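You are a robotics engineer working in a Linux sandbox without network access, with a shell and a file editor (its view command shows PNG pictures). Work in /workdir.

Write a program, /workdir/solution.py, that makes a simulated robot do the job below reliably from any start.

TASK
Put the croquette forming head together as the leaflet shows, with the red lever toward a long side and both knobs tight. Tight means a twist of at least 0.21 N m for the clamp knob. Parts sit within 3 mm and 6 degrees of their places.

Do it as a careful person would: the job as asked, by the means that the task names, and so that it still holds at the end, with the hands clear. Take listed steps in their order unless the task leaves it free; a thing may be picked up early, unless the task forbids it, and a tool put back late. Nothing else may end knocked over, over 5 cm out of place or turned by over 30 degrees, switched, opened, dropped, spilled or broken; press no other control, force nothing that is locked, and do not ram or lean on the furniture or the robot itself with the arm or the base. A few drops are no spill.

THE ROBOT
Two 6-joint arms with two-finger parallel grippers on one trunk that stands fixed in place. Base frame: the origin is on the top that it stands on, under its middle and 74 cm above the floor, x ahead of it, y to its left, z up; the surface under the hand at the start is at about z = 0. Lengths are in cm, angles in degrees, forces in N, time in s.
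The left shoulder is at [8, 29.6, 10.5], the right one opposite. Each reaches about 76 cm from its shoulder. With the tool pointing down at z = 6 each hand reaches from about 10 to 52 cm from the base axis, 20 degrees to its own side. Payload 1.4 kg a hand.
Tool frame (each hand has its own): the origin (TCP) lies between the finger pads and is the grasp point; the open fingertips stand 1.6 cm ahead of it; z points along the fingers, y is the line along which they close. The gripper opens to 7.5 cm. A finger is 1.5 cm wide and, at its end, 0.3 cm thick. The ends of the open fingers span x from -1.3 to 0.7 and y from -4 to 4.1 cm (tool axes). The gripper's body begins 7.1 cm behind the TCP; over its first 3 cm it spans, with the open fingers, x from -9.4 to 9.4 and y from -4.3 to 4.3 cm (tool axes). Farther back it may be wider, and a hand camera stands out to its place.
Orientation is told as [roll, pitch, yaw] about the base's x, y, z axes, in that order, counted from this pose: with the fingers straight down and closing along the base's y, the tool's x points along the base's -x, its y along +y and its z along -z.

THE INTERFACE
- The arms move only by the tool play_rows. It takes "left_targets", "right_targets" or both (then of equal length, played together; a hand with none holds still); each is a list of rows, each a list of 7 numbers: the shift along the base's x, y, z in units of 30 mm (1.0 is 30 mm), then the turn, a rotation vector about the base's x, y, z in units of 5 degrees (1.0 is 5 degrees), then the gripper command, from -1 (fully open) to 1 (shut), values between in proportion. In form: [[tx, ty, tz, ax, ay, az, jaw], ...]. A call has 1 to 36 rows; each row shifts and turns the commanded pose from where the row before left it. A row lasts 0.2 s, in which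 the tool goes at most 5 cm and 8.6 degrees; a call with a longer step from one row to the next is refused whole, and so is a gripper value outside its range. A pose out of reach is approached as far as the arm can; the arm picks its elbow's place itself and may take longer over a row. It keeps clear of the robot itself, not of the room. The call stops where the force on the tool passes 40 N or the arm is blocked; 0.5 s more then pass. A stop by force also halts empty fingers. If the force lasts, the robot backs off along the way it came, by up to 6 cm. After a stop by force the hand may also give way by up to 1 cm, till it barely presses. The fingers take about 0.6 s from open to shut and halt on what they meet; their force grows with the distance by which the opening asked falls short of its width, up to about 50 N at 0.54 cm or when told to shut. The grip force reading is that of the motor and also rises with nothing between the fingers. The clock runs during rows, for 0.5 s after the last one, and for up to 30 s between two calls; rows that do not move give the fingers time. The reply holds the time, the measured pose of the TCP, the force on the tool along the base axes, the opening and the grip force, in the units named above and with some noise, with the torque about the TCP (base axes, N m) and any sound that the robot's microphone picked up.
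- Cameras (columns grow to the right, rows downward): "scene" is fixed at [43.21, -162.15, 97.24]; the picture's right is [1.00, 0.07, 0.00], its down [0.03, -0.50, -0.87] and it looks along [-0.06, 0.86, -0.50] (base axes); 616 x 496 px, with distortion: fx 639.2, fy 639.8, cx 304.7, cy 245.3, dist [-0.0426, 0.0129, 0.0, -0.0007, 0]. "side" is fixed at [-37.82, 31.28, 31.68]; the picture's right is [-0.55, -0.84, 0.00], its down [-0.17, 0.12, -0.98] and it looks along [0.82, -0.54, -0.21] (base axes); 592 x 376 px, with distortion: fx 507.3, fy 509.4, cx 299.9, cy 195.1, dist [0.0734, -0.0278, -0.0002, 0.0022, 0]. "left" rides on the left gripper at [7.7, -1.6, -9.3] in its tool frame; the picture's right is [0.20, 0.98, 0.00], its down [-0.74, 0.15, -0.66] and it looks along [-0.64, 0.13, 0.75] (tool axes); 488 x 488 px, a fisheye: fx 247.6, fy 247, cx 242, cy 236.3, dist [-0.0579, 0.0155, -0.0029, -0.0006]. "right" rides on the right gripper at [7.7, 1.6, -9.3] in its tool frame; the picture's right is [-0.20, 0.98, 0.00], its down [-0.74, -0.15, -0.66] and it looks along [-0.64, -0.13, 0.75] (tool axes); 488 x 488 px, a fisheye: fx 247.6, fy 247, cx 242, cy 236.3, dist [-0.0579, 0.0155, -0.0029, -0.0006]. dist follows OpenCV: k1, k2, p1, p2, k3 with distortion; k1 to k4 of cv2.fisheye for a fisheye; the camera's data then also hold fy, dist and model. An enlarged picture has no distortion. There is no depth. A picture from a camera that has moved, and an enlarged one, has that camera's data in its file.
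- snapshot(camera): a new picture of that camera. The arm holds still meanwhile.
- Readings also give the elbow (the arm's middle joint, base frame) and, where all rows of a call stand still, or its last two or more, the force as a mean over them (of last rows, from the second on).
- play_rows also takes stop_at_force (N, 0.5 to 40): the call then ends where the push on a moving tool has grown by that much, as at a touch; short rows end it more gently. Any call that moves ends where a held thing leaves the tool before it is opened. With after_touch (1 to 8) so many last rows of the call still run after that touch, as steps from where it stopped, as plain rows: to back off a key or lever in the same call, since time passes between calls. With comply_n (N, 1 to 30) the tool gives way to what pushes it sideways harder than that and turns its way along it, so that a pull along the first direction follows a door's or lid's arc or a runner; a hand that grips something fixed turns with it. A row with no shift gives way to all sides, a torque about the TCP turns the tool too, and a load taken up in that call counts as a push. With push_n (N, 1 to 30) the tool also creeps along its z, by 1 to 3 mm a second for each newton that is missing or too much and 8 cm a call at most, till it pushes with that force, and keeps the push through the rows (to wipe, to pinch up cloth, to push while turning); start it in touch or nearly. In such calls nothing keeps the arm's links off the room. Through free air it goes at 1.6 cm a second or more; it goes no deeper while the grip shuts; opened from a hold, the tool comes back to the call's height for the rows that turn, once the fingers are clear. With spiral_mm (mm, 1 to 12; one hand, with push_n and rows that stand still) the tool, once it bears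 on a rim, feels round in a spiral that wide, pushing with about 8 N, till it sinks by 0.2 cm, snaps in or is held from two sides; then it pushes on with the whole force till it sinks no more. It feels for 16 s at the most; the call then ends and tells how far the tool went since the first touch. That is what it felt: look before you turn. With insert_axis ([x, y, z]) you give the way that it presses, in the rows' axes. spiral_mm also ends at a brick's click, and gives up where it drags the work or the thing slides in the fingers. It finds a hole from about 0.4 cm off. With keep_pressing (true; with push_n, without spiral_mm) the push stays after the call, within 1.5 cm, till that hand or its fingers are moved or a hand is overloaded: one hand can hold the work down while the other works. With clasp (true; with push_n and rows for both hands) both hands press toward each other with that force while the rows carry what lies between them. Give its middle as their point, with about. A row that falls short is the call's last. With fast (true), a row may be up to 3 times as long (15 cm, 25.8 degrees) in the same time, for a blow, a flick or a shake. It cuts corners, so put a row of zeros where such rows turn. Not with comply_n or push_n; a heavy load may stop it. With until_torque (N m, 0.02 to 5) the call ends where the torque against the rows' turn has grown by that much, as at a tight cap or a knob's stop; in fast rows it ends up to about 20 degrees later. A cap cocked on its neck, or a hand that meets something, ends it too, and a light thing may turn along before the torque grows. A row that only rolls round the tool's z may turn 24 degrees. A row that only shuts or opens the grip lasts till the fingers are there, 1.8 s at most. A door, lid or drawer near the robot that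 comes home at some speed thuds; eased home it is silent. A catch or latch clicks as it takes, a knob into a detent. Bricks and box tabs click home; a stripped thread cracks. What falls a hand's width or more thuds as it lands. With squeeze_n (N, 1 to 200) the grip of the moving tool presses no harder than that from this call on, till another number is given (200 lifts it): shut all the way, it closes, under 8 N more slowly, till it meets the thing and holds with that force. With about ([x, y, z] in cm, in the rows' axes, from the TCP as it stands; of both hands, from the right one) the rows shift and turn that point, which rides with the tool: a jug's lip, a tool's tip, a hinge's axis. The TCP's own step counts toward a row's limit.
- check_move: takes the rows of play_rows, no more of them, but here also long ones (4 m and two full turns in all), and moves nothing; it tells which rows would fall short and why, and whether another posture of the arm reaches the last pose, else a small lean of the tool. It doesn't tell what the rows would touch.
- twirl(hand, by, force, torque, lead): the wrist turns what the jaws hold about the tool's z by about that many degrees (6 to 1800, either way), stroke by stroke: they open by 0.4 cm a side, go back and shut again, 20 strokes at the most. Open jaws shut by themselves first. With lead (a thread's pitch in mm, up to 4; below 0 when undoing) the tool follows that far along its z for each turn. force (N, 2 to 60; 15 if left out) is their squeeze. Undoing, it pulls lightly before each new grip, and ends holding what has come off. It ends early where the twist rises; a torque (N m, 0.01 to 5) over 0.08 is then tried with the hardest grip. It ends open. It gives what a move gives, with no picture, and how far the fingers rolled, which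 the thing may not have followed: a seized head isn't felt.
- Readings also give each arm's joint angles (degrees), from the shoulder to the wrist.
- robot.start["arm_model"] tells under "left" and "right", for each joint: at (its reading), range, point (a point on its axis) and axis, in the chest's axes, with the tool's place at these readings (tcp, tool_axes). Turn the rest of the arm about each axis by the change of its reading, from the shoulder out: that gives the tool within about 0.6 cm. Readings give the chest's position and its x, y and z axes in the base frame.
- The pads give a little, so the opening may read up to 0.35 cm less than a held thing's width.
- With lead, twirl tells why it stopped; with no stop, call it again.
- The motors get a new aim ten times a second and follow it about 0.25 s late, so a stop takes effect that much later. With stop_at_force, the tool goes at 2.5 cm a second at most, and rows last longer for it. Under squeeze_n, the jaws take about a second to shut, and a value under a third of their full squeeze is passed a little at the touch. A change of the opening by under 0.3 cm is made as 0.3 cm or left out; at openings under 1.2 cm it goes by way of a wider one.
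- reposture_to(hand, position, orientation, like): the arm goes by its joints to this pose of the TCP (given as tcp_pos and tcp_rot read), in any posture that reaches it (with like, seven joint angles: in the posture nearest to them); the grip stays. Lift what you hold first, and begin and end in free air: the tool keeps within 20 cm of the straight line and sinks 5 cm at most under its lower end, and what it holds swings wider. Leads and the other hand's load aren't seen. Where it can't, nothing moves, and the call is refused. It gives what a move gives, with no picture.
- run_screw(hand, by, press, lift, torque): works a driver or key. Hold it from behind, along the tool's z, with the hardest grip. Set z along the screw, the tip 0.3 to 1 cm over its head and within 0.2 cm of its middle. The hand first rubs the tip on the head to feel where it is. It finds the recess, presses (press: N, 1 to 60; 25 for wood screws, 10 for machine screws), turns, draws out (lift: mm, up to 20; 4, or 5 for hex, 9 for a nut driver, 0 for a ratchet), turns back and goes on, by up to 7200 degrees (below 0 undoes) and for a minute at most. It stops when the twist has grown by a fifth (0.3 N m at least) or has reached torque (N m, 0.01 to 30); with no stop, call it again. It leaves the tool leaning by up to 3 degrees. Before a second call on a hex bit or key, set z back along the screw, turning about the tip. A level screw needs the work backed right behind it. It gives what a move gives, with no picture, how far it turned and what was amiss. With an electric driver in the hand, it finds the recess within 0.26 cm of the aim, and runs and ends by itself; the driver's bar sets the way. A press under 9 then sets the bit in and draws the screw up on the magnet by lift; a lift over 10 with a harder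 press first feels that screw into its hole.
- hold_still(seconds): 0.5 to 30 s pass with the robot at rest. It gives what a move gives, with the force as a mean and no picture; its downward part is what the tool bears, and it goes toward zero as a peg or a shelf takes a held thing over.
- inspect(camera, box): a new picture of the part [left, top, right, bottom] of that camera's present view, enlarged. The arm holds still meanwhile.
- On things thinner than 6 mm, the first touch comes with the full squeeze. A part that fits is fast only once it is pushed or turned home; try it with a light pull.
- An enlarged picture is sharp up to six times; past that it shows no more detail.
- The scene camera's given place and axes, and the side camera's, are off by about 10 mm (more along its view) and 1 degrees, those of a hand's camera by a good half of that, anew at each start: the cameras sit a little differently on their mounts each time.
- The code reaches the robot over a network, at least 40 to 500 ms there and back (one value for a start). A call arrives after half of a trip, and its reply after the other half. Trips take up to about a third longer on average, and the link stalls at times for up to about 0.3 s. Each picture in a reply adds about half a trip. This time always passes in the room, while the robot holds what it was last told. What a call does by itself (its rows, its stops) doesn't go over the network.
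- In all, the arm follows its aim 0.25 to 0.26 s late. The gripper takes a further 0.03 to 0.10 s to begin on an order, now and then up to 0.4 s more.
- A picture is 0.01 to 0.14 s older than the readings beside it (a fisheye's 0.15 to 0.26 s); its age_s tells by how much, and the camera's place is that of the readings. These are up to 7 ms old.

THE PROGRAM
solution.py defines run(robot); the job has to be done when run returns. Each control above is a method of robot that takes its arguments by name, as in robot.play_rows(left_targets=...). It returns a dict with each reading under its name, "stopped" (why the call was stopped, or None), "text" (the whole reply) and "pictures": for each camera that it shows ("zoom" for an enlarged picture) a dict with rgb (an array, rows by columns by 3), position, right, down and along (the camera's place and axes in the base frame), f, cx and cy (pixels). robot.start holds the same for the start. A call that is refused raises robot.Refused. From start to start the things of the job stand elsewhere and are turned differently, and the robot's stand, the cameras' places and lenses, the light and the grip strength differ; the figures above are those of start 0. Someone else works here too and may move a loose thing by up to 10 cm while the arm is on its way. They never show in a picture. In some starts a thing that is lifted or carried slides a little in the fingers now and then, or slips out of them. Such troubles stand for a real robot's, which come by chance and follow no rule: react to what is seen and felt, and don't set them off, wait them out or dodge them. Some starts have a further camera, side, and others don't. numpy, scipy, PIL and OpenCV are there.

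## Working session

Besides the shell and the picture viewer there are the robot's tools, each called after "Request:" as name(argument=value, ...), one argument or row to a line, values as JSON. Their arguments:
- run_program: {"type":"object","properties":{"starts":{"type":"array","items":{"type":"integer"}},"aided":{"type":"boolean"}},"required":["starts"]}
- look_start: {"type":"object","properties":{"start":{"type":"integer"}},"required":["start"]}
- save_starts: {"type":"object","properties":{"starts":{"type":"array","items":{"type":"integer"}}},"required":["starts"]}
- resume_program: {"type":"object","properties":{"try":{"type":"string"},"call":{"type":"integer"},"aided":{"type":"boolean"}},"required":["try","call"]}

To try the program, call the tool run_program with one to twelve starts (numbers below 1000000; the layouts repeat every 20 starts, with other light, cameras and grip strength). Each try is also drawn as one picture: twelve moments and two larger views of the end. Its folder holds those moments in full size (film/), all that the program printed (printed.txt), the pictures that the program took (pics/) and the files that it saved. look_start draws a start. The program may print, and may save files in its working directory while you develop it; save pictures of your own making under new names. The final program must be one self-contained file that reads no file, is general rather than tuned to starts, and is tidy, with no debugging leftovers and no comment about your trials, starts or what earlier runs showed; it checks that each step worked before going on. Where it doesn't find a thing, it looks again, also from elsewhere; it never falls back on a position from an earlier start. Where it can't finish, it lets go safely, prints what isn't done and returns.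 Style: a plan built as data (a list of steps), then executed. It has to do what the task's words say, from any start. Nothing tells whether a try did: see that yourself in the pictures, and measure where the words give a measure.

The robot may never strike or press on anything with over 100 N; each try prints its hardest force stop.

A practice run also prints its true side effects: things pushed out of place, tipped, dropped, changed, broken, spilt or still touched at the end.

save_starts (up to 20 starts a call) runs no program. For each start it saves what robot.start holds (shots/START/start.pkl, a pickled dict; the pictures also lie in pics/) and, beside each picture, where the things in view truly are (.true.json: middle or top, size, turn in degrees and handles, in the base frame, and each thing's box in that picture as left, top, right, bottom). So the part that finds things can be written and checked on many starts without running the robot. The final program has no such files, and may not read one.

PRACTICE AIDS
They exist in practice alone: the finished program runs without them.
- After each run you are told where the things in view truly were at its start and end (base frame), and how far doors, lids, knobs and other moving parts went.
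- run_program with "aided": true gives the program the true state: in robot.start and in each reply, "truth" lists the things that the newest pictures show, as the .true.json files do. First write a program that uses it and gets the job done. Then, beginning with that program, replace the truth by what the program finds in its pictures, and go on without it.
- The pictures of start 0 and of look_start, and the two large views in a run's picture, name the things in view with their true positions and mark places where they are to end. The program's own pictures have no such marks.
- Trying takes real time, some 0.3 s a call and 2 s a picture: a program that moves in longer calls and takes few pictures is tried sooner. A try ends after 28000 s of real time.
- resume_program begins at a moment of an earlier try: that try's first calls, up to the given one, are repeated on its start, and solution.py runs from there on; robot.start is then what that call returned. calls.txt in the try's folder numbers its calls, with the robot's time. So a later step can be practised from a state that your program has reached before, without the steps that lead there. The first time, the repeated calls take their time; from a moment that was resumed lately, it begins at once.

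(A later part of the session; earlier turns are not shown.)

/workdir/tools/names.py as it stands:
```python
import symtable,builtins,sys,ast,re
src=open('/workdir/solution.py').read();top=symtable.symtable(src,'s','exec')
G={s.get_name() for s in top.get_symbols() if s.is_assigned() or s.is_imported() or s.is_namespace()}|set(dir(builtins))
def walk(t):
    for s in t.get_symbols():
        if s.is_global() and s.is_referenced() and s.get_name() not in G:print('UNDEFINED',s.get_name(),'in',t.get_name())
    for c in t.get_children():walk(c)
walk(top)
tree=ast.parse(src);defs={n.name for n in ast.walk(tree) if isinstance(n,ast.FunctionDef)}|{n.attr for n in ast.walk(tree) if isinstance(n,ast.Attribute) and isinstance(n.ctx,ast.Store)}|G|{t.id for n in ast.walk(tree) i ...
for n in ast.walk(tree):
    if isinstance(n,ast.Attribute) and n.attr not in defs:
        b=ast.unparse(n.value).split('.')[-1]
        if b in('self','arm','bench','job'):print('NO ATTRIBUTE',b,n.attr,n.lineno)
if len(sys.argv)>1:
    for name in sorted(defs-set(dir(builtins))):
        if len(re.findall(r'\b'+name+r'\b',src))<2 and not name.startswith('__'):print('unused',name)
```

```bash
cd /workdir; ls; ls src tools; wc -l src/*.py; cat build.sh; cat src/arm.py
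```

```text
__pycache__
build.sh
pics
runs
shots
solution.py
src
st25_1.pkl
start0
tools
src:
arm.py
bench.py
cfg.py
debug.py
exp1.py
exp10.py
exp2.py
exp3.py
exp4.py
exp5.py
exp6.py
exp7.py
exp8.py
exp9.py
exp_common.py
find.py
grasp.py
hand.py
job.py
job_old.py
kin.py
kin_old.py
log.py
main_dev.py
plan.py
scout.py
see.py
shapes.py

tools:
cal005.pkl
dev.py
ed.py
fits005.pkl
mont.py
names.py
ov.py
par1.pkl
params.py
plot.py
rect.py
res1.pkl
res18.pkl
res3.pkl
t1.py
t10.py
t11.py
t12.py
t13.py
t14.py
t15.py
t16.py
t17.py
t18.py
t19.py
t2.py
t20.py
t3.py
t4.py
t5.py
t6.py
t7.py
t8.py
t9.py
tl.sh
   295 src/arm.py
   135 src/bench.py
     1 src/cfg.py
   110 src/debug.py
    23 src/exp1.py
    13 src/exp10.py
    18 src/exp2.py
    13 src/exp3.py
    33 src/exp4.py
    15 src/exp5.py
     9 src/exp6.py
    23 src/exp7.py
    36 src/exp8.py
    22 src/exp9.py
    30 src/exp_common.py
   144 src/find.py
   119 src/grasp.py
   135 src/hand.py
   287 src/job.py
   399 src/job_old.py
   151 src/kin.py
   125 src/kin_old.py
    10 src/log.py
    19 src/main_dev.py
    27 src/plan.py
   109 src/scout.py
   176 src/see.py
   282 src/shapes.py
  2759 total
#!/bin/bash
cd /workdir/src
cat kin.py shapes.py see.py find.py arm.py bench.py grasp.py plan.py scout.py hand.py job.py "$@" > ../solution.py
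python3 -m py_compile ../solution.py
python3 /workdir/tools/names.py


# ---------------------------------------------------------------- the arm

class Trouble(Exception):
    """A step did not go as it should."""


class Halted(Trouble):
    """The robot ended a move early."""


class Unreachable(Trouble):
    """The arm cannot get to a pose."""

    def __init__(self):
        super().__init__("a pose is out of reach")


class Relief:
    """The height of whatever stands on the table, cell by cell."""

    CELL, CORNER, SIZE = 0.25, np.array([-30.0, -90.0]), (580, 520)

    def __init__(self, bodies, floor=0.0):
        self.heights, self.grown = np.full(self.SIZE, floor, np.float32), {}
        tiers = [apply(T, np.c_[outline, np.full(len(outline), z)])
                 for shape, T in bodies for slab in shape.slabs for z, outline in slab.tiers()]
        for tier in sorted(tiers, key=lambda t: t[:, 2].max()):
            cells = np.round((tier[:, :2] - self.CORNER) / self.CELL * 16).astype(np.int32)
            cv2.fillPoly(self.heights, [cells], max(float(tier[:, 2].max()), floor), shift=4)

    def under(self, P, margin):
        """The greatest height within the margin around each point."""
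        if margin not in self.grown:
            size = 2 * round(margin / self.CELL) + 1
            self.grown[margin] = cv2.dilate(self.heights, cv2.getStructuringElement(cv2.MORPH_ELLIPSE, (size, size)))
        ij = np.clip(((P[:, :2] - self.CORNER) / self.CELL + 0.5).astype(int), 0, np.array(self.SIZE[::-1]) - 1)
        return self.grown[margin][ij[:, 1], ij[:, 0]]

    def clearance(self, P, margin):
        return float((P[:, 2] - self.under(P, margin)).min())


def read_pose(reply, side):
    turned = Rotation.from_euler("xyz", reply[side + "_tcp_rot"], degrees=True).as_matrix()
    return pose(turned @ DOWN_AXES, reply[side + "_tcp_pos"])


def rows_along(poses, jaw):
    return [[*map(float, np.r_[(B[:3, 3] - A[:3, 3]) / 3, np.degrees(turn_of(B[:3, :3] @ A[:3, :3].T)) / 5, jaw])]
            for A, B in zip(poses[:-1], poses[1:])]


def between(A, B, t):
    return pose(turn(t * turn_of(B[:3, :3] @ A[:3, :3].T)) @ A[:3, :3], A[:3, 3] + t * (B[:3, 3] - A[:3, 3]))


def paced(poses, speed):
    """The path through the poses as one pose per row, eased at both ends; speed is in cm per row."""
    steps = [max(np.linalg.norm(B[:3, 3] - A[:3, 3]) / speed, np.linalg.norm(gap(A, B)[3:]) / np.radians(7.0))
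             for A, B in zip(poses[:-1], poses[1:])]
    ends = np.r_[0, np.cumsum(steps)]
    if ends[-1] < 1e-6:
        return poses[-1:]
    n = int(np.ceil(ends[-1] + 1.2))
    shares = np.minimum(1.0, 0.4 * np.minimum(np.arange(n) + 1, n - np.arange(n)))
    places = np.interp(np.cumsum(shares) / shares.sum() * ends[-1], ends, np.arange(len(ends)))
    legs = np.minimum(places.astype(int), len(poses) - 2)
    return [between(poses[i], poses[i + 1], at - i) for i, at in zip(legs, places)]


class Arm:
    """The right arm with its camera. Poses are true ones: the readings, corrected by the joints' offsets."""

    SHAKE = np.radians([1.0, 1.0, -1.0, 1.0, 1.0, 1.0])
    HEADROOM, ELBOWROOM, EASY_ELBOW = 3.2, 2.0, 44.0

    def __init__(self, robot):
        self.robot, self.reply = robot, robot.start
        self.chain = Chain(robot.start, "right")
        self.aim = self.read()
        self.lens = View(robot.start["pictures"]["right"])
        self.given_mount = inv(self.aim) @ self.lens.read
        self.mount, self.offsets = self.given_mount, np.zeros(6)
        self.asked = FULL_OPENING
        self.stands = Relief([(stands_shape(self.chain.base), np.eye(4))])

    def read(self):
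        return read_pose(self.reply, "right")

    def true(self, read):
        return self.chain.forward(self.chain.inverse(read) + self.offsets)

    def tool(self):
        return self.true(self.read())

    def goal(self):
        return self.true(self.aim)

    def opening(self):
        return self.reply["right_grip_width"]

    def joints(self, T):
        return self.chain.inverse(T) - self.offsets

    def margin(self, T):
        return self.chain.margin(self.joints(T))

    def stretch(self, T):
        """Degrees by which the elbow is too straight; there the joints' friction reads as a great force."""
        return max(0.0, self.EASY_ELBOW - np.degrees(self.joints(T)[2]))

    def polar(self, p):
        """Azimuth and distance of a point from the arm's base."""
        x, y = p[:2] - self.chain.base[:2]
        return np.degrees(np.arctan2(y, x)), np.hypot(x, y)

    def station(self, azimuth, radius, z, lean=0.0, spin=0.0):
        T = tool_pose(self.chain.base + np.r_[polar(radius, azimuth), z], azimuth, lean)
        return T @ pose(about_z(-spin))

    def easiest(self, poses):
        """The first of the poses that the arm takes with ease, or else the one that strains it least."""
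        strains = []
        for T in poses:
            strains.append((self.stretch(T) if self.margin(T) > 1.5 else np.inf, T))
            if strains[-1][0] < 4:
                break
        return min(strains, key=lambda strain: strain[0])[1]

    def within_reach(self, T):
        """T, leaned outward as far as it takes to reach it."""
        across = about_z(self.polar(T[:3, 3])[0])[:, 1]
        T = self.easiest(pose(turn(-np.radians(lean) * across) @ T[:3, :3], T[:3, 3]) for lean in range(40))
        if self.margin(T) <= 1.5:
            raise Unreachable
        return T

    def above(self, T, rise, sway=0.5):
        """T raised, and drawn in toward the arm's base by up to sway times the rise if that is easier."""
        inward = np.r_[polar(-rise, self.polar(T[:3, 3])[0]), 0]
        return self.easiest(pose(T[:3, :3], T[:3, 3] + rise * UP + share * inward) for share in np.arange(0, sway + 0.01, 0.1))

    def play_joints(self, path, **options):
        if self.chain.margin(path[-1]) < -3:
            raise Unreachable
        poses = [self.aim] + [self.chain.forward(q) for q in path]
        rows = rows_along(poses, np.clip(1 - 2 * self.asked / FULL_OPENING, -1, 1))
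        for i in range(0, len(rows), 36):
            try:
                self.reply = self.robot.play_rows(right_targets=rows[i:i + 36], **options)
            except self.robot.Refused as refusal:
                raise Trouble(f"a move was refused ({refusal})") from None
            self.aim = poses[min(i + 36, len(rows))]
            if self.reply["stopped"] or "out of reach" in self.reply["text"]:
                self.aim = self.read()
                raise Halted(f"the arm stopped ({self.reply['stopped'] or 'it fell short'})")

    def play(self, poses, **options):
        self.play_joints([self.joints(T) for T in poses], **options)

    def move(self, T, speed=1.0):
        self.play(paced([self.goal(), T], speed) + [T])

    def grip(self, opening, **options):
        self.asked = opening
        self.play([self.goal()], **options)

    def shake(self, T, size=0.9):
        """Joint angles for a fading shake about T, which takes the friction out of the joints."""
        return [self.joints(T) + self.SHAKE * s * (-1) ** k for k, s in enumerate(np.linspace(size, 0, 10))]

    def settle(self, T, drop=0.0):
        """Come to rest at T, from drop above it."""
        above = self.above(T, drop)
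        path = [self.joints(P) for P in paced([self.goal(), above], 1.0)] + self.shake(above)
        self.play_joints(path + [self.joints(P) for P in paced([above, T, T], 0.3) + [T]])
        self.aim = between(self.aim, self.read(), 0.6)

    def lower(self, T):
        """Go down to T in stages, each from where the hand has really got to; gives the height still missing."""
        self.move(raised(T, 0.6), 0.6)
        for _ in range(2):
            short = self.tool()[2, 3] - T[2, 3]
            if short > 0.1:
                self.move(raised(self.goal(), -min(short, 0.9)), 0.3)
        return self.tool()[2, 3] - T[2, 3]

    def touch_down(self, most):
        """Go down step by step until the hand stays behind its aim, then ease off."""
        top, height = self.goal(), self.tool()[2, 3]
        for depth in np.arange(0.4, most, 0.4):
            self.move(raised(top, -depth), 0.3)
            lag = depth - height + self.tool()[2, 3]
            if lag > 0.6:
                self.move(raised(top, lag - depth - 0.25))
                return

    def lift(self, rise):
        self.move(self.within_reach(self.above(self.goal(), rise)), 0.8)

    def twist(self):
        """The torque (N m) that resists a clockwise turn of the hand."""
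        return self.reply["right_ft_torque"][2]

    def route(self, stops, relief, points):
        """Poses along the joints' way through the stops, each high enough to clear everything."""
        poses = []
        for a, b in zip(stops[:-1], stops[1:]):
            n = 2 + int(np.degrees(np.abs((b - a) * [2, 1, 1, 1, 1, 0.7]).max()) / 3)
            poses += [self.chain.forward(q + self.offsets) for q in np.linspace(a, b, n)]
        lifts = np.zeros(len(poses))
        for _ in range(3):
            lack = np.array([self.HEADROOM - relief.clearance(apply(T, points), self.ELBOWROOM) for T in poses]).clip(0)
            apart = np.abs(np.arange(len(lack)) - np.arange(len(lack))[:, None])
            lack = (lack - 0.4 * (apart - 1).clip(0)).max(1)
            lifts += lack
            if lifts.max() > 15:
                return None
            if lack.max() < 0.1:
                break
            try:
                poses = [self.within_reach(raised(T, lift)) for T, lift in zip(poses, lack)]
            except Unreachable:
                return None
        return poses if all(self.stands.clearance(apply(T, points), 0.0) > 0 for T in poses) else None

    def travel(self, T, relief, load=np.zeros((0, 3)), speed=3.0):
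        """Go up, across and down to T; load holds points on what is carried (tool frame)."""
        points = np.vstack([hand_points(round(max(self.asked, self.opening()), 1)), load])
        a, b = self.joints(self.goal()), self.joints(T)
        hub = self.joints(self.station(20, 28, 12))[:5]
        for stops in ([a, b], [a, np.r_[hub, a[5]], np.r_[hub, b[5]], b]):
            way = self.route(stops, relief, points)
            if way:
                self.play(paced([self.goal(), way[0]], 1.5) + way[:1] + paced(way, speed) + way[-1:] + paced([way[-1], T], 1.5) + [T])
                return
        raise Unreachable

    def look(self, box=None):
        """A picture from the hand's camera: the whole, or the part box enlarged."""
        if box is None:
            view = View(self.robot.snapshot(camera="right")["pictures"]["right"])
        else:
            view = View(self.robot.inspect(camera="right", box=[int(v) for v in box])["pictures"]["zoom"])
        view.joints, view.opening = self.chain.inverse(self.read()), self.opening()
        return self.place_camera(view)

    def look_at(self, points, least=120):
        """An enlarged picture of the points (base frame), as far as they lie well within the lens's circle."""
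        uv = self.lens.project(apply(inv(self.tool() @ self.mount), points))
        centre = np.array([self.lens.cx, self.lens.cy])
        inner = np.linalg.norm(uv - centre, axis=1) < 175
        uv = uv[inner] if inner.any() else centre[None]
        middle, half = (uv.min(0) + uv.max(0)) / 2, max(np.ptp(uv, axis=0).max() + 36, least) / 2
        while np.hypot(*(np.abs(middle - centre) + half)) > 215:
            middle, half = middle + 0.02 * (centre - middle), 0.98 * half
        return self.look(np.r_[middle - half, middle + half])

    def place_camera(self, view):
        view.tool = self.chain.forward(view.joints + self.offsets)
        view.T = view.tool @ self.mount
        view.hidden = [(gripper_shape(view.opening), inv(self.mount))]
        return view

    def calibrate(self, sightings, fingers, plate):
        """Fit the joints' offsets and the camera's mount to sightings of the plate and of the fingers."""
        def weights(fit, floor):
            return np.linalg.cholesky(np.linalg.inv(np.linalg.inv(fit.info + 1e-3 * np.eye(6)) + np.diag(np.square(floor)))).T

        plate_weights = [weights(fit, [0.12, 0.12, 0.12, 0.004, 0.004, 0.004]) for _, fit in sightings]
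        finger_weights = [weights(fit, [0.01, 0.01, 0.01, 0.002, 0.002, 0.002]) for fit in fingers]

        def misses(x):
            mount, placed = nudge(self.given_mount, x[6:12]), plate @ flat(*x[12:])
            parts = [x[:6] / np.radians([1, 3, 3, 3, 3, 3]), x[6:9] / 0.5, x[9:12] / 0.01]
            parts += [W @ gap(fit.X, inv(mount)) for fit, W in zip(fingers, finger_weights)]
            parts += [W @ gap(fit.X, inv(self.chain.forward(q + x[:6]) @ mount) @ placed)
                      for (q, fit), W in zip(sightings, plate_weights)]
            return np.concatenate(parts)

        x = least_squares(misses, np.zeros(15), loss="soft_l1", f_scale=2.0, x_scale="jac").x
        self.offsets, self.mount = x[:6], nudge(self.given_mount, x[6:12])
        return plate @ flat(*x[12:])


def park_left_arm(robot):
    """Swing the left arm out to its own side, where it is in nobody's way."""
    chain = Chain(robot.start, "left")
    start = read_pose(robot.start, "left")
    x, y, _ = start[:3, 3] - chain.base
    way = [start] + [tool_pose(chain.base + np.r_[polar(17, a), 14], a) for a in np.linspace(np.degrees(np.arctan2(y, x)), 90, 12)]
    way.append(tool_pose(chain.base + (0, 32, 15), 90))
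    robot.play_rows(left_targets=rows_along([start] + paced(way, 2.5), -1.0))
```

```bash
cd /workdir; cat src/kin.py; cat src/scout.py
```

```text
from collections import Counter, namedtuple
from contextlib import suppress
from functools import lru_cache
from itertools import groupby, product

import cv2
import numpy as np
from scipy.optimize import least_squares
from scipy.spatial import ConvexHull
from scipy.spatial.transform import Rotation

UP = np.array([0.0, 0.0, 1.0])
DOWN_AXES = np.diag([-1.0, 1.0, -1.0])


def turn(vec):
    """Rotation matrix of a rotation vector (radians)."""
    x, y, z = vec
    a = (x * x + y * y + z * z) ** 0.5
    if a < 1e-12:
        return np.eye(3)
    k = np.array([[0, -z, y], [z, 0, -x], [-y, x, 0]]) / a
    return np.eye(3) + np.sin(a) * k + (1 - np.cos(a)) * k @ k


def turn_of(R):
    return Rotation.from_matrix(R).as_rotvec()


def about_z(deg):
    return turn([0, 0, np.radians(deg)])


def pose(R=None, p=(0, 0, 0)):
    T = np.eye(4)
    if R is not None:
        T[:3, :3] = R
    T[:3, 3] = p
    return T


def flat(x, y, yaw=0.0, z=0.0):
    return pose(about_z(yaw), (x, y, z))


def inv(T):
    return pose(T[:3, :3].T, -T[:3, :3].T @ T[:3, 3])


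def apply(T, P):
    return np.asarray(P, float) @ T[:3, :3].T + T[:3, 3]


def nudge(T, d):
    """T shifted by d[:3] and turned by d[3:] in its own frame."""
    return T @ pose(turn(d[3:]), d[:3])


def gap(A, B):
    """The d for which nudge(A, d) is B."""
    D = inv(A) @ B
    return np.r_[D[:3, 3], turn_of(D[:3, :3])]


def yaw_of(T):
    return np.degrees(np.arctan2(T[1, 0] - T[0, 1], T[0, 0] + T[1, 1]))


def wrap(deg, period=360.0):
    return (deg + period / 2) % period - period / 2


def unit(v):
    v = np.asarray(v, float)
    return v / (np.linalg.norm(v, axis=-1, keepdims=True) + 1e-12)


def nearest_rotation(M):
    u, _, vt = np.linalg.svd(M)
    return u @ vt


def cross(a, b):
    return np.array([a[1] * b[2] - a[2] * b[1], a[2] * b[0] - a[0] * b[2], a[0] * b[1] - a[1] * b[0]])


def angle_about(axis, a, b):
    """The turn about the axis that takes a toward b (radians)."""
    return np.arctan2(axis @ cross(a, b), a @ b - (a @ axis) * (b @ axis))


def raised(T, height, up=UP):
    return pose(T[:3, :3], T[:3, 3] + height * up)


def tilt_of(T):
    return np.degrees(np.arccos(min(1.0, abs(T[2, 2]))))


def tool_pose(p, yaw, lean=0.0):
    """The tool pointing down, turned by yaw, its fingers then swung away from the camera by lean."""
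    return pose(about_z(yaw) @ turn([0, -np.radians(lean), 0]) @ DOWN_AXES, p)


class Chain:
    """Forward and inverse kinematics of one arm, in the base frame."""

    JOINTS = [0, 1, 3, 4, 5, 6]

    def __init__(self, start, side):
        m = start["arm_model"][side]
        chest = np.array(start["chest position"])
        self.zero = np.radians(m["at"])[self.JOINTS]
        self.limits = np.radians(m["range"])[self.JOINTS]
        self.limits[2, 0] = np.radians(22)
        self.points = P = np.array(m["point"])[self.JOINTS] + chest
        self.axes = A = unit(np.array(m["axis"])[self.JOINTS])
        self.tool = pose(nearest_rotation(np.array(m["tool_axes"]).T), m["tcp"] + chest)
        self.wrist = P[5] + A[5] * ((P[4] - P[5]) @ A[5])
        self.base = np.r_[P[0, :2], 0.0]

    def forward(self, q):
        T = self.tool
        for point, axis, angle in zip(self.points[::-1], self.axes[::-1], (q - self.zero)[::-1]):
            R = turn(axis * angle)
            T = pose(R, point - R @ point) @ T
        return T

    def inverse(self, T):
        """The elbow-up joint angles that come nearest to T (limits not applied)."""
        P, A, d = self.points, self.axes, np.zeros(6)
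        D = T @ inv(self.tool)
        wrist = apply(D, self.wrist) - P[0]
        d[0] = angle_about(A[0], self.wrist - P[0], wrist)
        back = turn(-d[0] * A[0])
        R = back @ D[:3, :3]
        pitch = angle_about(A[1], A[5], R @ A[5])
        pitched = turn(pitch * A[1])
        span = P[0] + back @ wrist + pitched @ (P[3] - self.wrist) - P[1]
        upper, fore, span = (v - A[1] * (v @ A[1]) for v in (P[2] - P[1], P[3] - P[2], span))
        bend = (span @ span - upper @ upper - fore @ fore) / (2 * np.sqrt((upper @ upper) * (fore @ fore)))
        d[2] = np.arccos(np.clip(bend, -1, 1)) - angle_about(A[1], upper, fore)
        d[1] = angle_about(A[1], upper + turn(d[2] * A[1]) @ fore, span)
        d[3] = pitch - d[1] - d[2]
        d[4] = angle_about(A[4], A[5], pitched.T @ R @ A[5])
        d[5] = angle_about(A[5], A[4], (pitched @ turn(d[4] * A[4])).T @ R @ A[4])
        return wrap(self.zero + d, 2 * np.pi)

    def margin(self, q):
        """Degrees to the nearest joint limit."""
        return np.degrees(np.minimum(q - self.limits[:, 0], self.limits[:, 1] - q).min())


# ---------------------------------------------------------------- getting to know the table

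# Stations are (azimuth, radius, height, lean) about the arm's base; plate looks are (lean, sideways lean, spin).
FINGER_LOOKS = [(6.0, (15, 24, 13, -20)), (4.0, (-20, 24, 13, -15))]
NEAR_LOOKS = [(-20, 24, 13, -15), (15, 24, 13, -15), (48, 24, 13, -15), (74, 24, 13, -15),
              (68, 36, 12, 0), (42, 36, 12, 0), (15, 36, 12, 0), (-15, 36, 12, 0)]
FAR_LOOKS = [(-28, 45, 12, 10), (-8, 51, 12, 20), (8, 54, 13, 25), (22, 50, 13, 20), (50, 46, 12, 10)]
PLATE_LOOKS = [(0, 0, 0), (30, 0, 0), (10, 20, -90), (10, 20, -50), (10, -20, 90), (10, -20, 50), (-15, 0, 0), (15, 0, 20)]
LOOKING_OPENING = 0.6


class Scout:
    """Looks over the table with the empty hand and keeps the map up to date."""

    def __init__(self, arm, bench):
        self.arm, self.bench, self.rounds = arm, bench, 0

    def go(self, T):
        self.arm.travel(self.arm.within_reach(T), self.bench.skyline())

    def looks(self, stations):
        """Pictures from those stations that can be reached; each new round of looking shifts them a little."""
        views, shift = [], (0, 6, -6)[self.rounds % 3]
        for azimuth, radius, height, lean in stations:
            with suppress(Unreachable, Halted):
                self.go(self.arm.station(azimuth + shift, radius, height, lean, spin=3 * shift))
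                views.append(self.arm.look())
        return views

    def sight_fingers(self):
        """Where the fingers are as seen from their camera."""
        arm, fits, given = self.arm, [], inv(self.arm.given_mount)
        for opening, station in FINGER_LOOKS:
            arm.asked = opening
            self.go(arm.station(*station))
            view = arm.look((124, 170, 364, 410))
            view.hidden, bodies = [], [(finger_outline(view.opening), np.eye(4))]
            start, _ = best_shift(view, bodies, given, lattice((1.2, 0.15), (1.2, 0.15), (1.2, 0.3), None, None, None), blur=4)
            fits.append(fit_edges(view, bodies, start, [0.6, 0.6, 0.6, 0.01, 0.01, 0.01], reach=14, prior=given))
        return [fit for fit in fits if fit.share > 0.55]

    def calibrate(self, views, fingers, plate):
        """Look at the plate from many sides to learn the arm's errors; gives the plate's pose."""
        arm, bodies, views = self.arm, [(SHAPES["plate"], np.eye(4))], list(views)
        azimuth, _ = arm.polar(plate[:3, 3])
        for lean, side, spin in PLATE_LOOKS:
            aimed = pose(about_z(azimuth) @ turn([np.radians(side), 0, 0]), plate[:3, 3]) @ tool_pose((0, 0, 2), 0, lean)
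            with suppress(Unreachable, Halted):
                self.go(aimed @ pose(about_z(-spin), (0, 0, -10.5)))
                views.append(arm.look_at(apply(plate, SHAPES["plate"].points)))
        for span in (2.4, 0.6):
            sightings, grid = [], lattice((span, 0.3), (span, 0.3), None, None, None, (span / 25, 0.03))
            for view in views:
                X, _ = best_shift(view, bodies, inv(arm.place_camera(view).T) @ plate, grid, blur=4)
                fit = fit_edges(view, bodies, fit_edges(view, bodies, X, UNCALIBRATED, reach=16).X, UNCALIBRATED, reach=6)
                if fit.share > 0.48 and fit.count >= 500:
                    sightings.append((view.joints, fit))
            if len(sightings) < 4:
                raise Trouble("the base plate could not be measured")
            plate = arm.calibrate(sightings, fingers, plate)
        return plate

    def survey(self):
        """Calibrate the arm and draw the first map."""
        arm, bench = self.arm, self.bench
        try:
            fingers = self.sight_fingers()
            arm.grip(LOOKING_OPENING)
            views = self.looks(NEAR_LOOKS)
            plate = spot_plate(views)
            if plate is None:
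                raise Trouble("the base plate was not found")
            bench.add("plate", self.calibrate(views, fingers, plate))
            views = [arm.place_camera(view) for view in views]
            bench.fixtures.append((SHAPES["leaflet"], find_leaflet(views, arm.chain.base)))
            bench.detect(views + self.looks(FAR_LOOKS))
        finally:
            self.rounds += 1

    def search(self, point):
        """Look the table over around a point, and farther off for as long as parts are missing."""
        arm, bench = self.arm, self.bench
        azimuth, radius = arm.polar(point)
        radius = np.clip(radius, 20, 52)
        lean = np.interp(radius, (20, 36, 52), (-15, 0, 25))
        near = [(azimuth + np.degrees(side / radius), min(radius + out, 54), 11, lean) for side, out in ((0, 4), (9, -3), (-9, -3))]
        arm.asked, seen = LOOKING_OPENING, []
        self.rounds += 1
        for stations in (near, NEAR_LOOKS[:4], NEAR_LOOKS[4:], FAR_LOOKS):
            views = self.looks(stations)
            bench.review(views)
            seen += views
            bench.detect(seen)
            if not bench.missing():
                return

    def find_plate_again(self):
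        """Look for the plate around its last place, and farther off if it is not there."""
        bench = self.bench
        azimuth, radius = self.arm.polar(bench.plate.middle())
        self.arm.asked = LOOKING_OPENING
        for stations in ([(azimuth + side, radius - 2, 13, 5) for side in (-10, 10)], NEAR_LOOKS):
            T = spot_plate(self.looks(stations), [bench.plate.T], [(p.shape, p.seat) for p in bench.fitted()])
            if T is not None:
                bench.put_plate(min((T, T @ flat(0, 0, 180)), key=lambda U: abs(wrap(yaw_of(U) - yaw_of(bench.plate.T)))))
                return
        raise Trouble("the base plate was not found")
```

```bash
cd /workdir; cat src/hand.py src/job.py
```

```text
# ---------------------------------------------------------------- picking up and setting down

IN_HAND = np.array([0.15, 0.05, 0.15, 0.012, 0.025, 0.04])
BACK_OFF = pose(p=(0, 0, -2.5))


def squared(hold, point):
    """The hold once the fingers have centred the part's point between them and turned its sides flat to the pads."""
    R = turn(np.arcsin(hold[1, 2]) * unit(cross((0, 1, 0), hold[:3, 2]))) @ hold[:3, :3]
    return pose(R, apply(hold, point) * (1, 0, 1) - R @ point)


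class Hand:
    """The gripper with the part that it holds; hold is that part's pose in the tool's frame."""

    def __init__(self, arm, bench):
        self.arm, self.bench = arm, bench
        self.part, self.hold, self.doubt, self.share = None, None, None, 0.0

    def go(self, T):
        load = apply(self.hold, self.part.shape.points[::3]) if self.part else np.zeros((0, 3))
        self.doubt = np.diag(IN_HAND ** 2)
        self.arm.travel(self.arm.within_reach(T), self.bench.skyline(self.part), load)

    def grips(self, part):
        """Whether the fingers stand as far apart as the part is wide."""
        return -0.5 < self.arm.opening() - GRIPS[part.kind].width < 0.3

    def sight_loose(self, part, span=1.0):
        """Look at a loose part from close by and note where it lies."""
        view = self.arm.look_at(part.points())
        bodies, middle = about_middle(part.kind, part.T)
        fit = seek(view, bodies, middle, CALIBRATED, self.bench.bodies(part), span, 0.06 * (part.kind in PERIODS))
        if fit.share < 0.45:
            raise Trouble(f"the {part.kind} is not where it was")
        part.T = fit.X @ bodies[0][1]

    def slid_hold(self, view, others):
        """Of the ways in which the part can have slid or swung in the fingers, the one that the picture shows."""
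        pad = pose(p=GRIP_POINT - (0, 0, 0.7))
        swings = [pad @ pose(turn(np.radians([0, pitch, spin]))) @ inv(pad) @ self.hold
                  for pitch in range(-24, 25, 4) for spin in (range(-18, 19, 6) if self.part.kind == "jaw" else [0])]
        grid, eye = lattice((1.0, 0.125), None, (1.25, 0.125), None, None, None), inv(self.arm.mount)
        found = [(best_shift(view, [(self.part.shape, hold)], eye, grid, others, blur=4), hold) for hold in swings]
        (X, _), hold = max(found, key=lambda f: f[0][1])
        return self.arm.mount @ X @ hold

    def sight_held(self, view):
        """Note how the part sits in the hand."""
        part, eye, hold = self.part, inv(self.arm.mount), self.hold
        others = [(shape, inv(view.T) @ B) for shape, B in self.bench.bodies(part)]
        fit = fit_edges(view, [(part.shape, hold)], eye, self.doubt, others, reach=12)
        if fit.share < self.share - 0.08:
            slid = self.slid_hold(view, others)
            second = fit_edges(view, [(part.shape, slid)], eye, 2 * IN_HAND, others, reach=12)
            if second.share > fit.share + 0.05:
                fit, hold, self.doubt = second, slid, np.diag(IN_HAND ** 2)
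        if fit.share < 0.4 or not self.grips(part):
            raise Trouble(f"the {part.kind} is not in the hand as it should be")
        self.hold, self.share = self.arm.mount @ fit.X @ hold, fit.share
        self.doubt = np.linalg.inv(np.linalg.inv(self.doubt) + fit.info) + np.diag((IN_HAND / 4) ** 2)
        part.T = view.tool @ self.hold

    def close_on(self, grasp, wary):
        """Steer the open fingers onto the part by sight and shut them; when wary, check its neighbours first."""
        arm, part, grip = self.arm, grasp.part, GRIPS[grasp.part.kind]
        arm.asked = opening = min(FULL_OPENING, grip.width + PICK_GAP)
        self.go(arm.above(part.T @ grasp.hand, 3.0) @ BACK_OFF)
        if wary and self.bench.review([arm.look()]):
            raise Trouble("something has been moved")
        self.sight_loose(part, 2.0)
        for _ in range(4):
            arm.settle(arm.above(part.T @ grasp.hand, grip.rise), 0.6)
            self.sight_loose(part)
            if np.linalg.norm(gap(arm.above(part.T @ grasp.hand, grip.rise), arm.tool())[:3] * [1, 0.6, 0.4]) < 0.18:
                break
        if arm.lower(part.T @ grasp.hand) < 0.5:
            arm.grip(0.0)
        if arm.asked or not self.grips(part):
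            self.bench.bad_grasps.append(part.T @ grasp.hand)
            arm.grip(opening)
            arm.lift(grip.rise + 1.0)
            raise Trouble(f"the fingers missed the {part.kind}")

    def pick(self, grasp, wary):
        arm, part = self.arm, grasp.part
        try:
            self.close_on(grasp, wary)
        except Trouble as trouble:
            if not isinstance(trouble, Unreachable):
                self.bench.forget(part)
            raise
        hold = squared(inv(arm.tool()) @ part.T, apply(grasp.hand, GRIP_POINT))
        self.part, self.hold, self.doubt, self.share = part, hold, np.diag(IN_HAND ** 2), 0.65
        arm.lift(max(GRIPS[part.kind].rise, 1.0 - self.bench.relief(part).clearance(part.points(), 0.25)))
        arm.move(arm.within_reach(arm.goal() @ BACK_OFF))
        self.sight_held(arm.look_at(apply(arm.tool() @ hold, part.shape.points), least=100))

    def let_go(self):
        grip = GRIPS[self.part.kind]
        self.arm.grip(grip.width + RELEASE_GAP)
        self.part = None
        self.arm.lift(grip.rise + 0.5)

    def set_down(self, target):
        """Stand the held part on the table."""
        arm, part = self.arm, self.part
        self.go(raised(target @ inv(self.hold), 2.0) @ BACK_OFF)
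        with suppress(Trouble):
            self.sight_held(arm.look_at(apply(arm.tool() @ self.hold, part.shape.points), least=100))
        T = target @ inv(self.hold)
        arm.settle(raised(T, 1.0), 0.6)
        arm.touch_down(2.8)
        part.T = target
        self.let_go()

    def free(self):
        """Get the hand empty: put aside what it holds, or note that the part has slipped out."""
        arm, part = self.arm, self.part
        if part is None:
            return
        arm.grip(0.0, squeeze_n=200)
        if arm.opening() < 0.4:
            self.part = None
            self.bench.forget(part)
            return
        relief, opening = self.bench.relief(part), GRIPS[part.kind].width + RELEASE_GAP
        arm.lift(max(0.5, 1.0 - relief.clearance(apply(arm.tool() @ self.hold, part.shape.points), 0.25)))
        spots = [T @ flat(0, 0, twin) for T in free_spots(arm, self.bench, part) for twin in GRIPS[part.kind].twins]
        costs = [awkwardness(arm, relief, T @ inv(self.hold), opening, 2.0) for T in spots]
        if not np.isfinite(costs).any():
            raise Trouble(f"there is no room to put the {part.kind} down")
        self.set_down(spots[int(np.argmin(costs))])


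# ---------------------------------------------------------------- fitting parts

HOVER = 0.4
PROBES = [(0, 0, 0)] * 2 + [(*polar(r, a), 0) for r, turns in ((0.08, (0, 180, 90, 270)), (0.15, (45, 225, 135, 315))) for a in turns]
MATING = {"jaw": [PIN, (*JAW_TIP, 0)], "ring": [(3.1, 0, 0), (-3.1, 0, 0)], "bridge": [(STUD_X, 0, 0), (-STUD_X, 0, 0)]}
SLACK = {"jaw": 1.0, "ring": 1.6, "bridge": 1.0, "sleeve": 1.2, "knob": 0.8, "nozzle": 0.7, "tube": 1.0}


def misalignment(kind, miss):
    """How far the part's holes and edges are off sideways, measured against the play that they have."""
    points = np.array(MATING.get(kind, [(0, 0, 0)]), float)
    return np.hypot(*(miss[:3] + np.cross(miss[3:], points))[:, :2].T).max() / SLACK[kind]


def look_at_seat(arm, bench, part):
    plate = bench.plate.points()
    near = np.linalg.norm(plate[:, :2] - part.middle()[:2], axis=1) < 8.5
    return arm.look_at(np.vstack([part.points(), plate[near]]))


class Fitter:
    """Carries out the Fitting steps."""

    def __init__(self, hand):
        self.hand, self.arm, self.bench = hand, hand.arm, hand.bench

    def fetch(self, step, wary):
        """Take up a part for the step, by way of a nearer spot if need be; gives its seat."""
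        arm, bench = self.arm, self.bench
        parts = [p for p in bench.loose(step.kind) if p.T[2, 3] > 1.0] or bench.loose(step.kind)
        if not parts:
            raise Trouble(f"no {step.kind} was found")
        for _ in range(3):
            grasp, direct = choose_grasp(arm, bench, parts, [bench.plate.T @ seat for seat in step.seats], step.depth + 1.2)
            if grasp is NO_GRASP:
                break
            self.hand.pick(grasp, wary)
            if direct:
                return inv(bench.plate.T) @ grasp.target
            self.hand.set_down(grasp.target)
        bench.bad_grasps.clear()
        raise Trouble(f"the hand cannot get at the {step.kind}")

    def line_up(self, step, seat):
        """Bring the held part to rest just over the seat; gives the seat's pose as last seen."""
        arm, hand, part, lift = self.arm, self.hand, self.hand.part, pose(p=(step.depth + HOVER) * UP)
        target = self.bench.plate.T @ seat
        for look in range(7):
            if look:
                arm.settle(target @ lift @ inv(hand.hold), 0.6)
            part.T = arm.tool() @ hand.hold
            view = look_at_seat(arm, self.bench, part)
            hand.sight_held(view)
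            target = self.bench.sight_guides(view, step.onto) @ seat
            if arm.margin(target @ inv(hand.hold)) < 0 or self.bench.relief(part).clearance(
                    apply(target @ inv(hand.hold), hand_points(round(arm.opening(), 1))), 0.0) < -0.5:
                raise Trouble(f"the {part.kind} has slid too far in the fingers")
            miss = gap(target @ lift, part.T)
            if part.kind not in PERIODS:
                target, miss[5] = target @ flat(0, 0, np.degrees(miss[5])), 0
            if look and misalignment(part.kind, miss) < 0.07 + 0.01 * look and abs(miss[2]) < 0.3:
                break
        return target

    def level(self, target):
        """How high the held part is over the target."""
        return gap(target, self.arm.tool() @ self.hand.hold)[2]

    def enter(self, step, seat):
        """Get the held part started on its guides, trying a little to each side if it lands on them."""
        arm = self.arm
        over = max(step.depth + HOVER, STUD_TOP - seat[2, 3]) + 1.0
        self.hand.go(raised(self.bench.plate.T @ seat, over) @ inv(self.hand.hold))
        for aside in PROBES:
            target = self.line_up(step, seat @ pose(p=np.add(step.bias, aside)))
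            above, wanted = arm.goal(), step.depth - (0.95 if step.kind == "jaw" else 0.7)
            arm.move(raised(above, wanted - self.level(target), target[:3, 2]), 0.4)
            if self.level(target) < wanted + 0.35:
                return target
            arm.move(raised(above, 0.8))
        raise Trouble(f"the {step.kind} does not go on")

    def insert(self, target):
        """Take the part down to its seat, shaking it loose where it catches."""
        arm, level, catches = self.arm, self.level(target), 0
        bottom = raised(arm.goal(), -level, target[:3, 2])
        while catches < 4:
            wanted = max(level - 2.0, -0.25 - 0.15 * catches)
            arm.move(raised(bottom, wanted, target[:3, 2]), 0.4)
            level = self.level(target)
            if level > wanted + 0.5:
                catches += 1
                arm.play_joints(arm.shake(raised(bottom, max(wanted, level - 0.9), target[:3, 2])))
                level = self.level(target)
            if level < 0.25 + 0.07 * catches:
                return

    def check_seat(self, step, part, seat):
        """See where the part has ended up; it counts as fitted only if that is its seat."""
        bench, spread, swing = self.bench, [0.2, 0.2, 0.3, 0.04, 0.04, 0.05], 0.06 * (part.kind in PERIODS)
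        part.T = bench.plate.T @ seat
        view = look_at_seat(self.arm, bench, part)
        bodies, middle = about_middle(part.kind, bench.sight_assembly(view) @ seat)
        fit = seek(view, bodies, middle, spread, bench.bodies(part), 0.3, swing)
        if fit.share < 0.55:
            fits = [seek(view, bodies, raised(middle, level), spread, bench.bodies(part), 1.0, 4 * swing)
                    for level in np.arange(0, step.depth + 0.3, 0.35)]
            fit = max([fit] + [f for f in fits if f.share > fit.share + 0.08], key=lambda f: f.share)
        shift, sight_line = fit.X[:3, 3] - middle[:3, 3], unit(middle[:3, 3] - view.T[:3, 3])
        shift -= 0.5 * (shift @ sight_line) * sight_line
        if fit.share < 0.4:
            bench.forget(part)
            raise Trouble(f"the {part.kind} is not at its place")
        if np.linalg.norm(shift) > 0.28 or np.linalg.norm(gap(middle, fit.X)[3:]) > np.radians(5):
            part.T = fit.X @ bodies[0][1]
            raise Trouble(f"the {part.kind} does not sit right")
        part.seat = seat

    def fit(self, step, wary):
        seat = self.fetch(step, wary)
        part = self.hand.part
        self.insert(self.enter(step, seat))
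        self.hand.let_go()
        self.check_seat(step, part, seat)
        return part


# ---------------------------------------------------------------- screwing the knobs down

# Torques (N m) beyond what the hand feels when it turns a free knob.
SNUG, TIGHT, TIGHT_ENOUGH = 0.11, 0.39, 0.28
RUNNING_SQUEEZE, FULL_SQUEEZE = 20, 200
MOST_TURNS = 10


class Screwer:
    """Carries out the Screwing steps."""

    def __init__(self, hand):
        self.hand, self.arm, self.bench = hand, hand.arm, hand.bench

    def sight_knob(self, knob, seat):
        """Look at a knob on its stud; gives its height above the seat."""
        bench = self.bench
        view = look_at_seat(self.arm, bench, knob)
        target = bench.sight_assembly(view, knob) @ seat
        expected = raised(target, knob.seat[2, 3] - seat[2, 3])
        fit = seek(view, [(knob.shape, np.eye(4))], expected, [0.05, 0.05, 0.3, 0.02, 0.02, 0.1], bench.bodies(knob), 0.1, 0)
        if fit.share < 0.4:
            bench.forget(knob)
            raise Trouble("the knob is not on its stud")
        height = gap(target, fit.X)[2]
        knob.seat, knob.T = raised(seat, max(height, 0)), fit.X
        return height

    def take(self, knob, seat, hand, squeeze):
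        """Shut the fingers on the knob; gives the pose of its foot."""
        arm = self.arm
        for _ in range(3):
            arm.settle(pose(p=knob.T[:3, 3]) @ hand, 0.3)
            self.sight_knob(knob, seat)
            foot = pose(p=knob.T[:3, 3])
            if np.linalg.norm(gap(foot @ hand, arm.tool())[:3] * [1, 0.6, 0.6]) < 0.22:
                break
        arm.grip(0.0, squeeze_n=squeeze)
        if not self.hand.grips(knob):
            raise Trouble("the fingers missed the knob")
        return foot

    def run_down(self, foot, stroke):
        """Turn the knob through one stroke; gives the torque at its end, or infinity if that rose on the way."""
        try:
            self.arm.play(paced([self.arm.goal()] + [foot @ hand for hand in stroke[1:]], 3.0), until_torque=0.12)
        except Halted:
            return np.inf
        return self.arm.twist()

    def tighten(self, foot, stroke, idle):
        """Turn the knob a few degrees at a time; tells whether it took the full torque."""
        torques = [0.0] * 4
        for turned in range(3, STROKE_STEP * (len(stroke) - 1) + 1, 3):
            self.arm.play([foot @ flat(0, 0, -turned) @ stroke[0]] * 2)
            torques.append(self.arm.twist() - idle)
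            if np.mean(torques[-2:]) > TIGHT:
                return True
        return np.mean(torques[-5:]) > TIGHT_ENOUGH

    def swing_to(self, foot, stroke, start):
        """Take the open fingers round the knob to that pose of the stroke."""
        arm = self.arm
        now = int(np.argmin([np.linalg.norm(gap(foot @ hand, arm.tool())[3:]) for hand in stroke]))
        way = stroke[start:now][::-1] if start < now else stroke[min(now + 1, start):start + 1]
        arm.play(paced([arm.goal()] + [raised(foot @ hand, 0.3) for hand in way], 3.0))

    def screw(self, step):
        arm, rise = self.arm, GRIPS["knob"].rise
        knob = min((p for p in self.bench.fitted() if p.kind == "knob"), key=lambda p: np.linalg.norm(gap(p.seat, step.seat)[:3]))
        stroke = best_stroke(arm, self.bench, knob)
        middle, idling, snug = max(0, len(stroke) // 2 - 3), [], False
        arm.asked = KNOB_OPENING
        self.hand.go(raised(pose(p=knob.T[:3, 3]) @ stroke[0], rise))
        for _ in range(MOST_TURNS * 360 // (STROKE_STEP * (len(stroke) - 1))):
            idle, tight = np.median(idling or [0.05]), False
            try:
                if snug:
                    foot = self.take(knob, step.seat, stroke[middle], FULL_SQUEEZE)
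                    snug, tight = False, self.tighten(foot, stroke[middle:middle + 7], idle)
                else:
                    foot = self.take(knob, step.seat, stroke[0], RUNNING_SQUEEZE)
                    idling.append(self.run_down(foot, stroke))
                    snug = idling[-1] > idle + SNUG
                    idling = [torque for torque in idling if torque < 0.3]
            finally:
                arm.grip(KNOB_OPENING, squeeze_n=FULL_SQUEEZE)
            if tight:
                arm.lift(rise + 0.5)
                if self.sight_knob(knob, step.seat) > 0.5:
                    raise Trouble("the knob is stiff but not down")
                return knob
            self.swing_to(foot, stroke, middle if snug else 0)
        raise Trouble("the knob does not get tight")


# ---------------------------------------------------------------- working through the plan

ATTEMPTS = 7


class Job:
    def __init__(self, robot):
        self.arm = Arm(robot)
        self.bench = Bench(self.arm.chain.base)
        self.scout, self.hand = Scout(self.arm, self.bench), Hand(self.arm, self.bench)
        self.fitter, self.screwer = Fitter(self.hand), Screwer(self.hand)
        self.done = {}

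    def pending(self):
        """The steps that are not done, or whose part is no longer in place."""
        return [step for step in PLAN if self.done.get(step.name) not in self.bench.fitted()]

    def take_stock(self, step, troubled):
        """Make sure that the hand is empty and the map is good enough for the step."""
        where = self.arm.tool()[:3, 3]
        self.hand.free()
        if not self.bench.parts:
            self.scout.survey()
        elif troubled:
            self.scout.find_plate_again()
            self.scout.search(where)
        if isinstance(step, Fitting) and not self.bench.loose(step.kind):
            self.scout.search(self.bench.plate.middle())

    def work(self):
        failures, troubled = Counter(), False
        while self.pending():
            step = self.pending()[0]
            try:
                self.take_stock(step, troubled)
                self.done[step.name] = self.fitter.fit(step, not troubled) if isinstance(step, Fitting) else self.screwer.screw(step)
                troubled = False
            except Trouble as trouble:
                print(f"{step.name}: {trouble}")
                failures[step.name] += 1
                troubled = True
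                if failures[step.name] == ATTEMPTS:
                    return

    def withdraw(self):
        """End with the hand empty and away from the work."""
        for _ in range(3):
            with suppress(Trouble):
                self.hand.free()
                self.scout.go(self.arm.station(-20, 22, 16))
                return


def run(robot):
    park_left_arm(robot)
    job = Job(robot)
    try:
        job.work()
    finally:
        job.withdraw()
    left = [step.name for step in job.pending()]
    print("Not done: " + "; ".join(left) if left else "The forming head is put together.")
```

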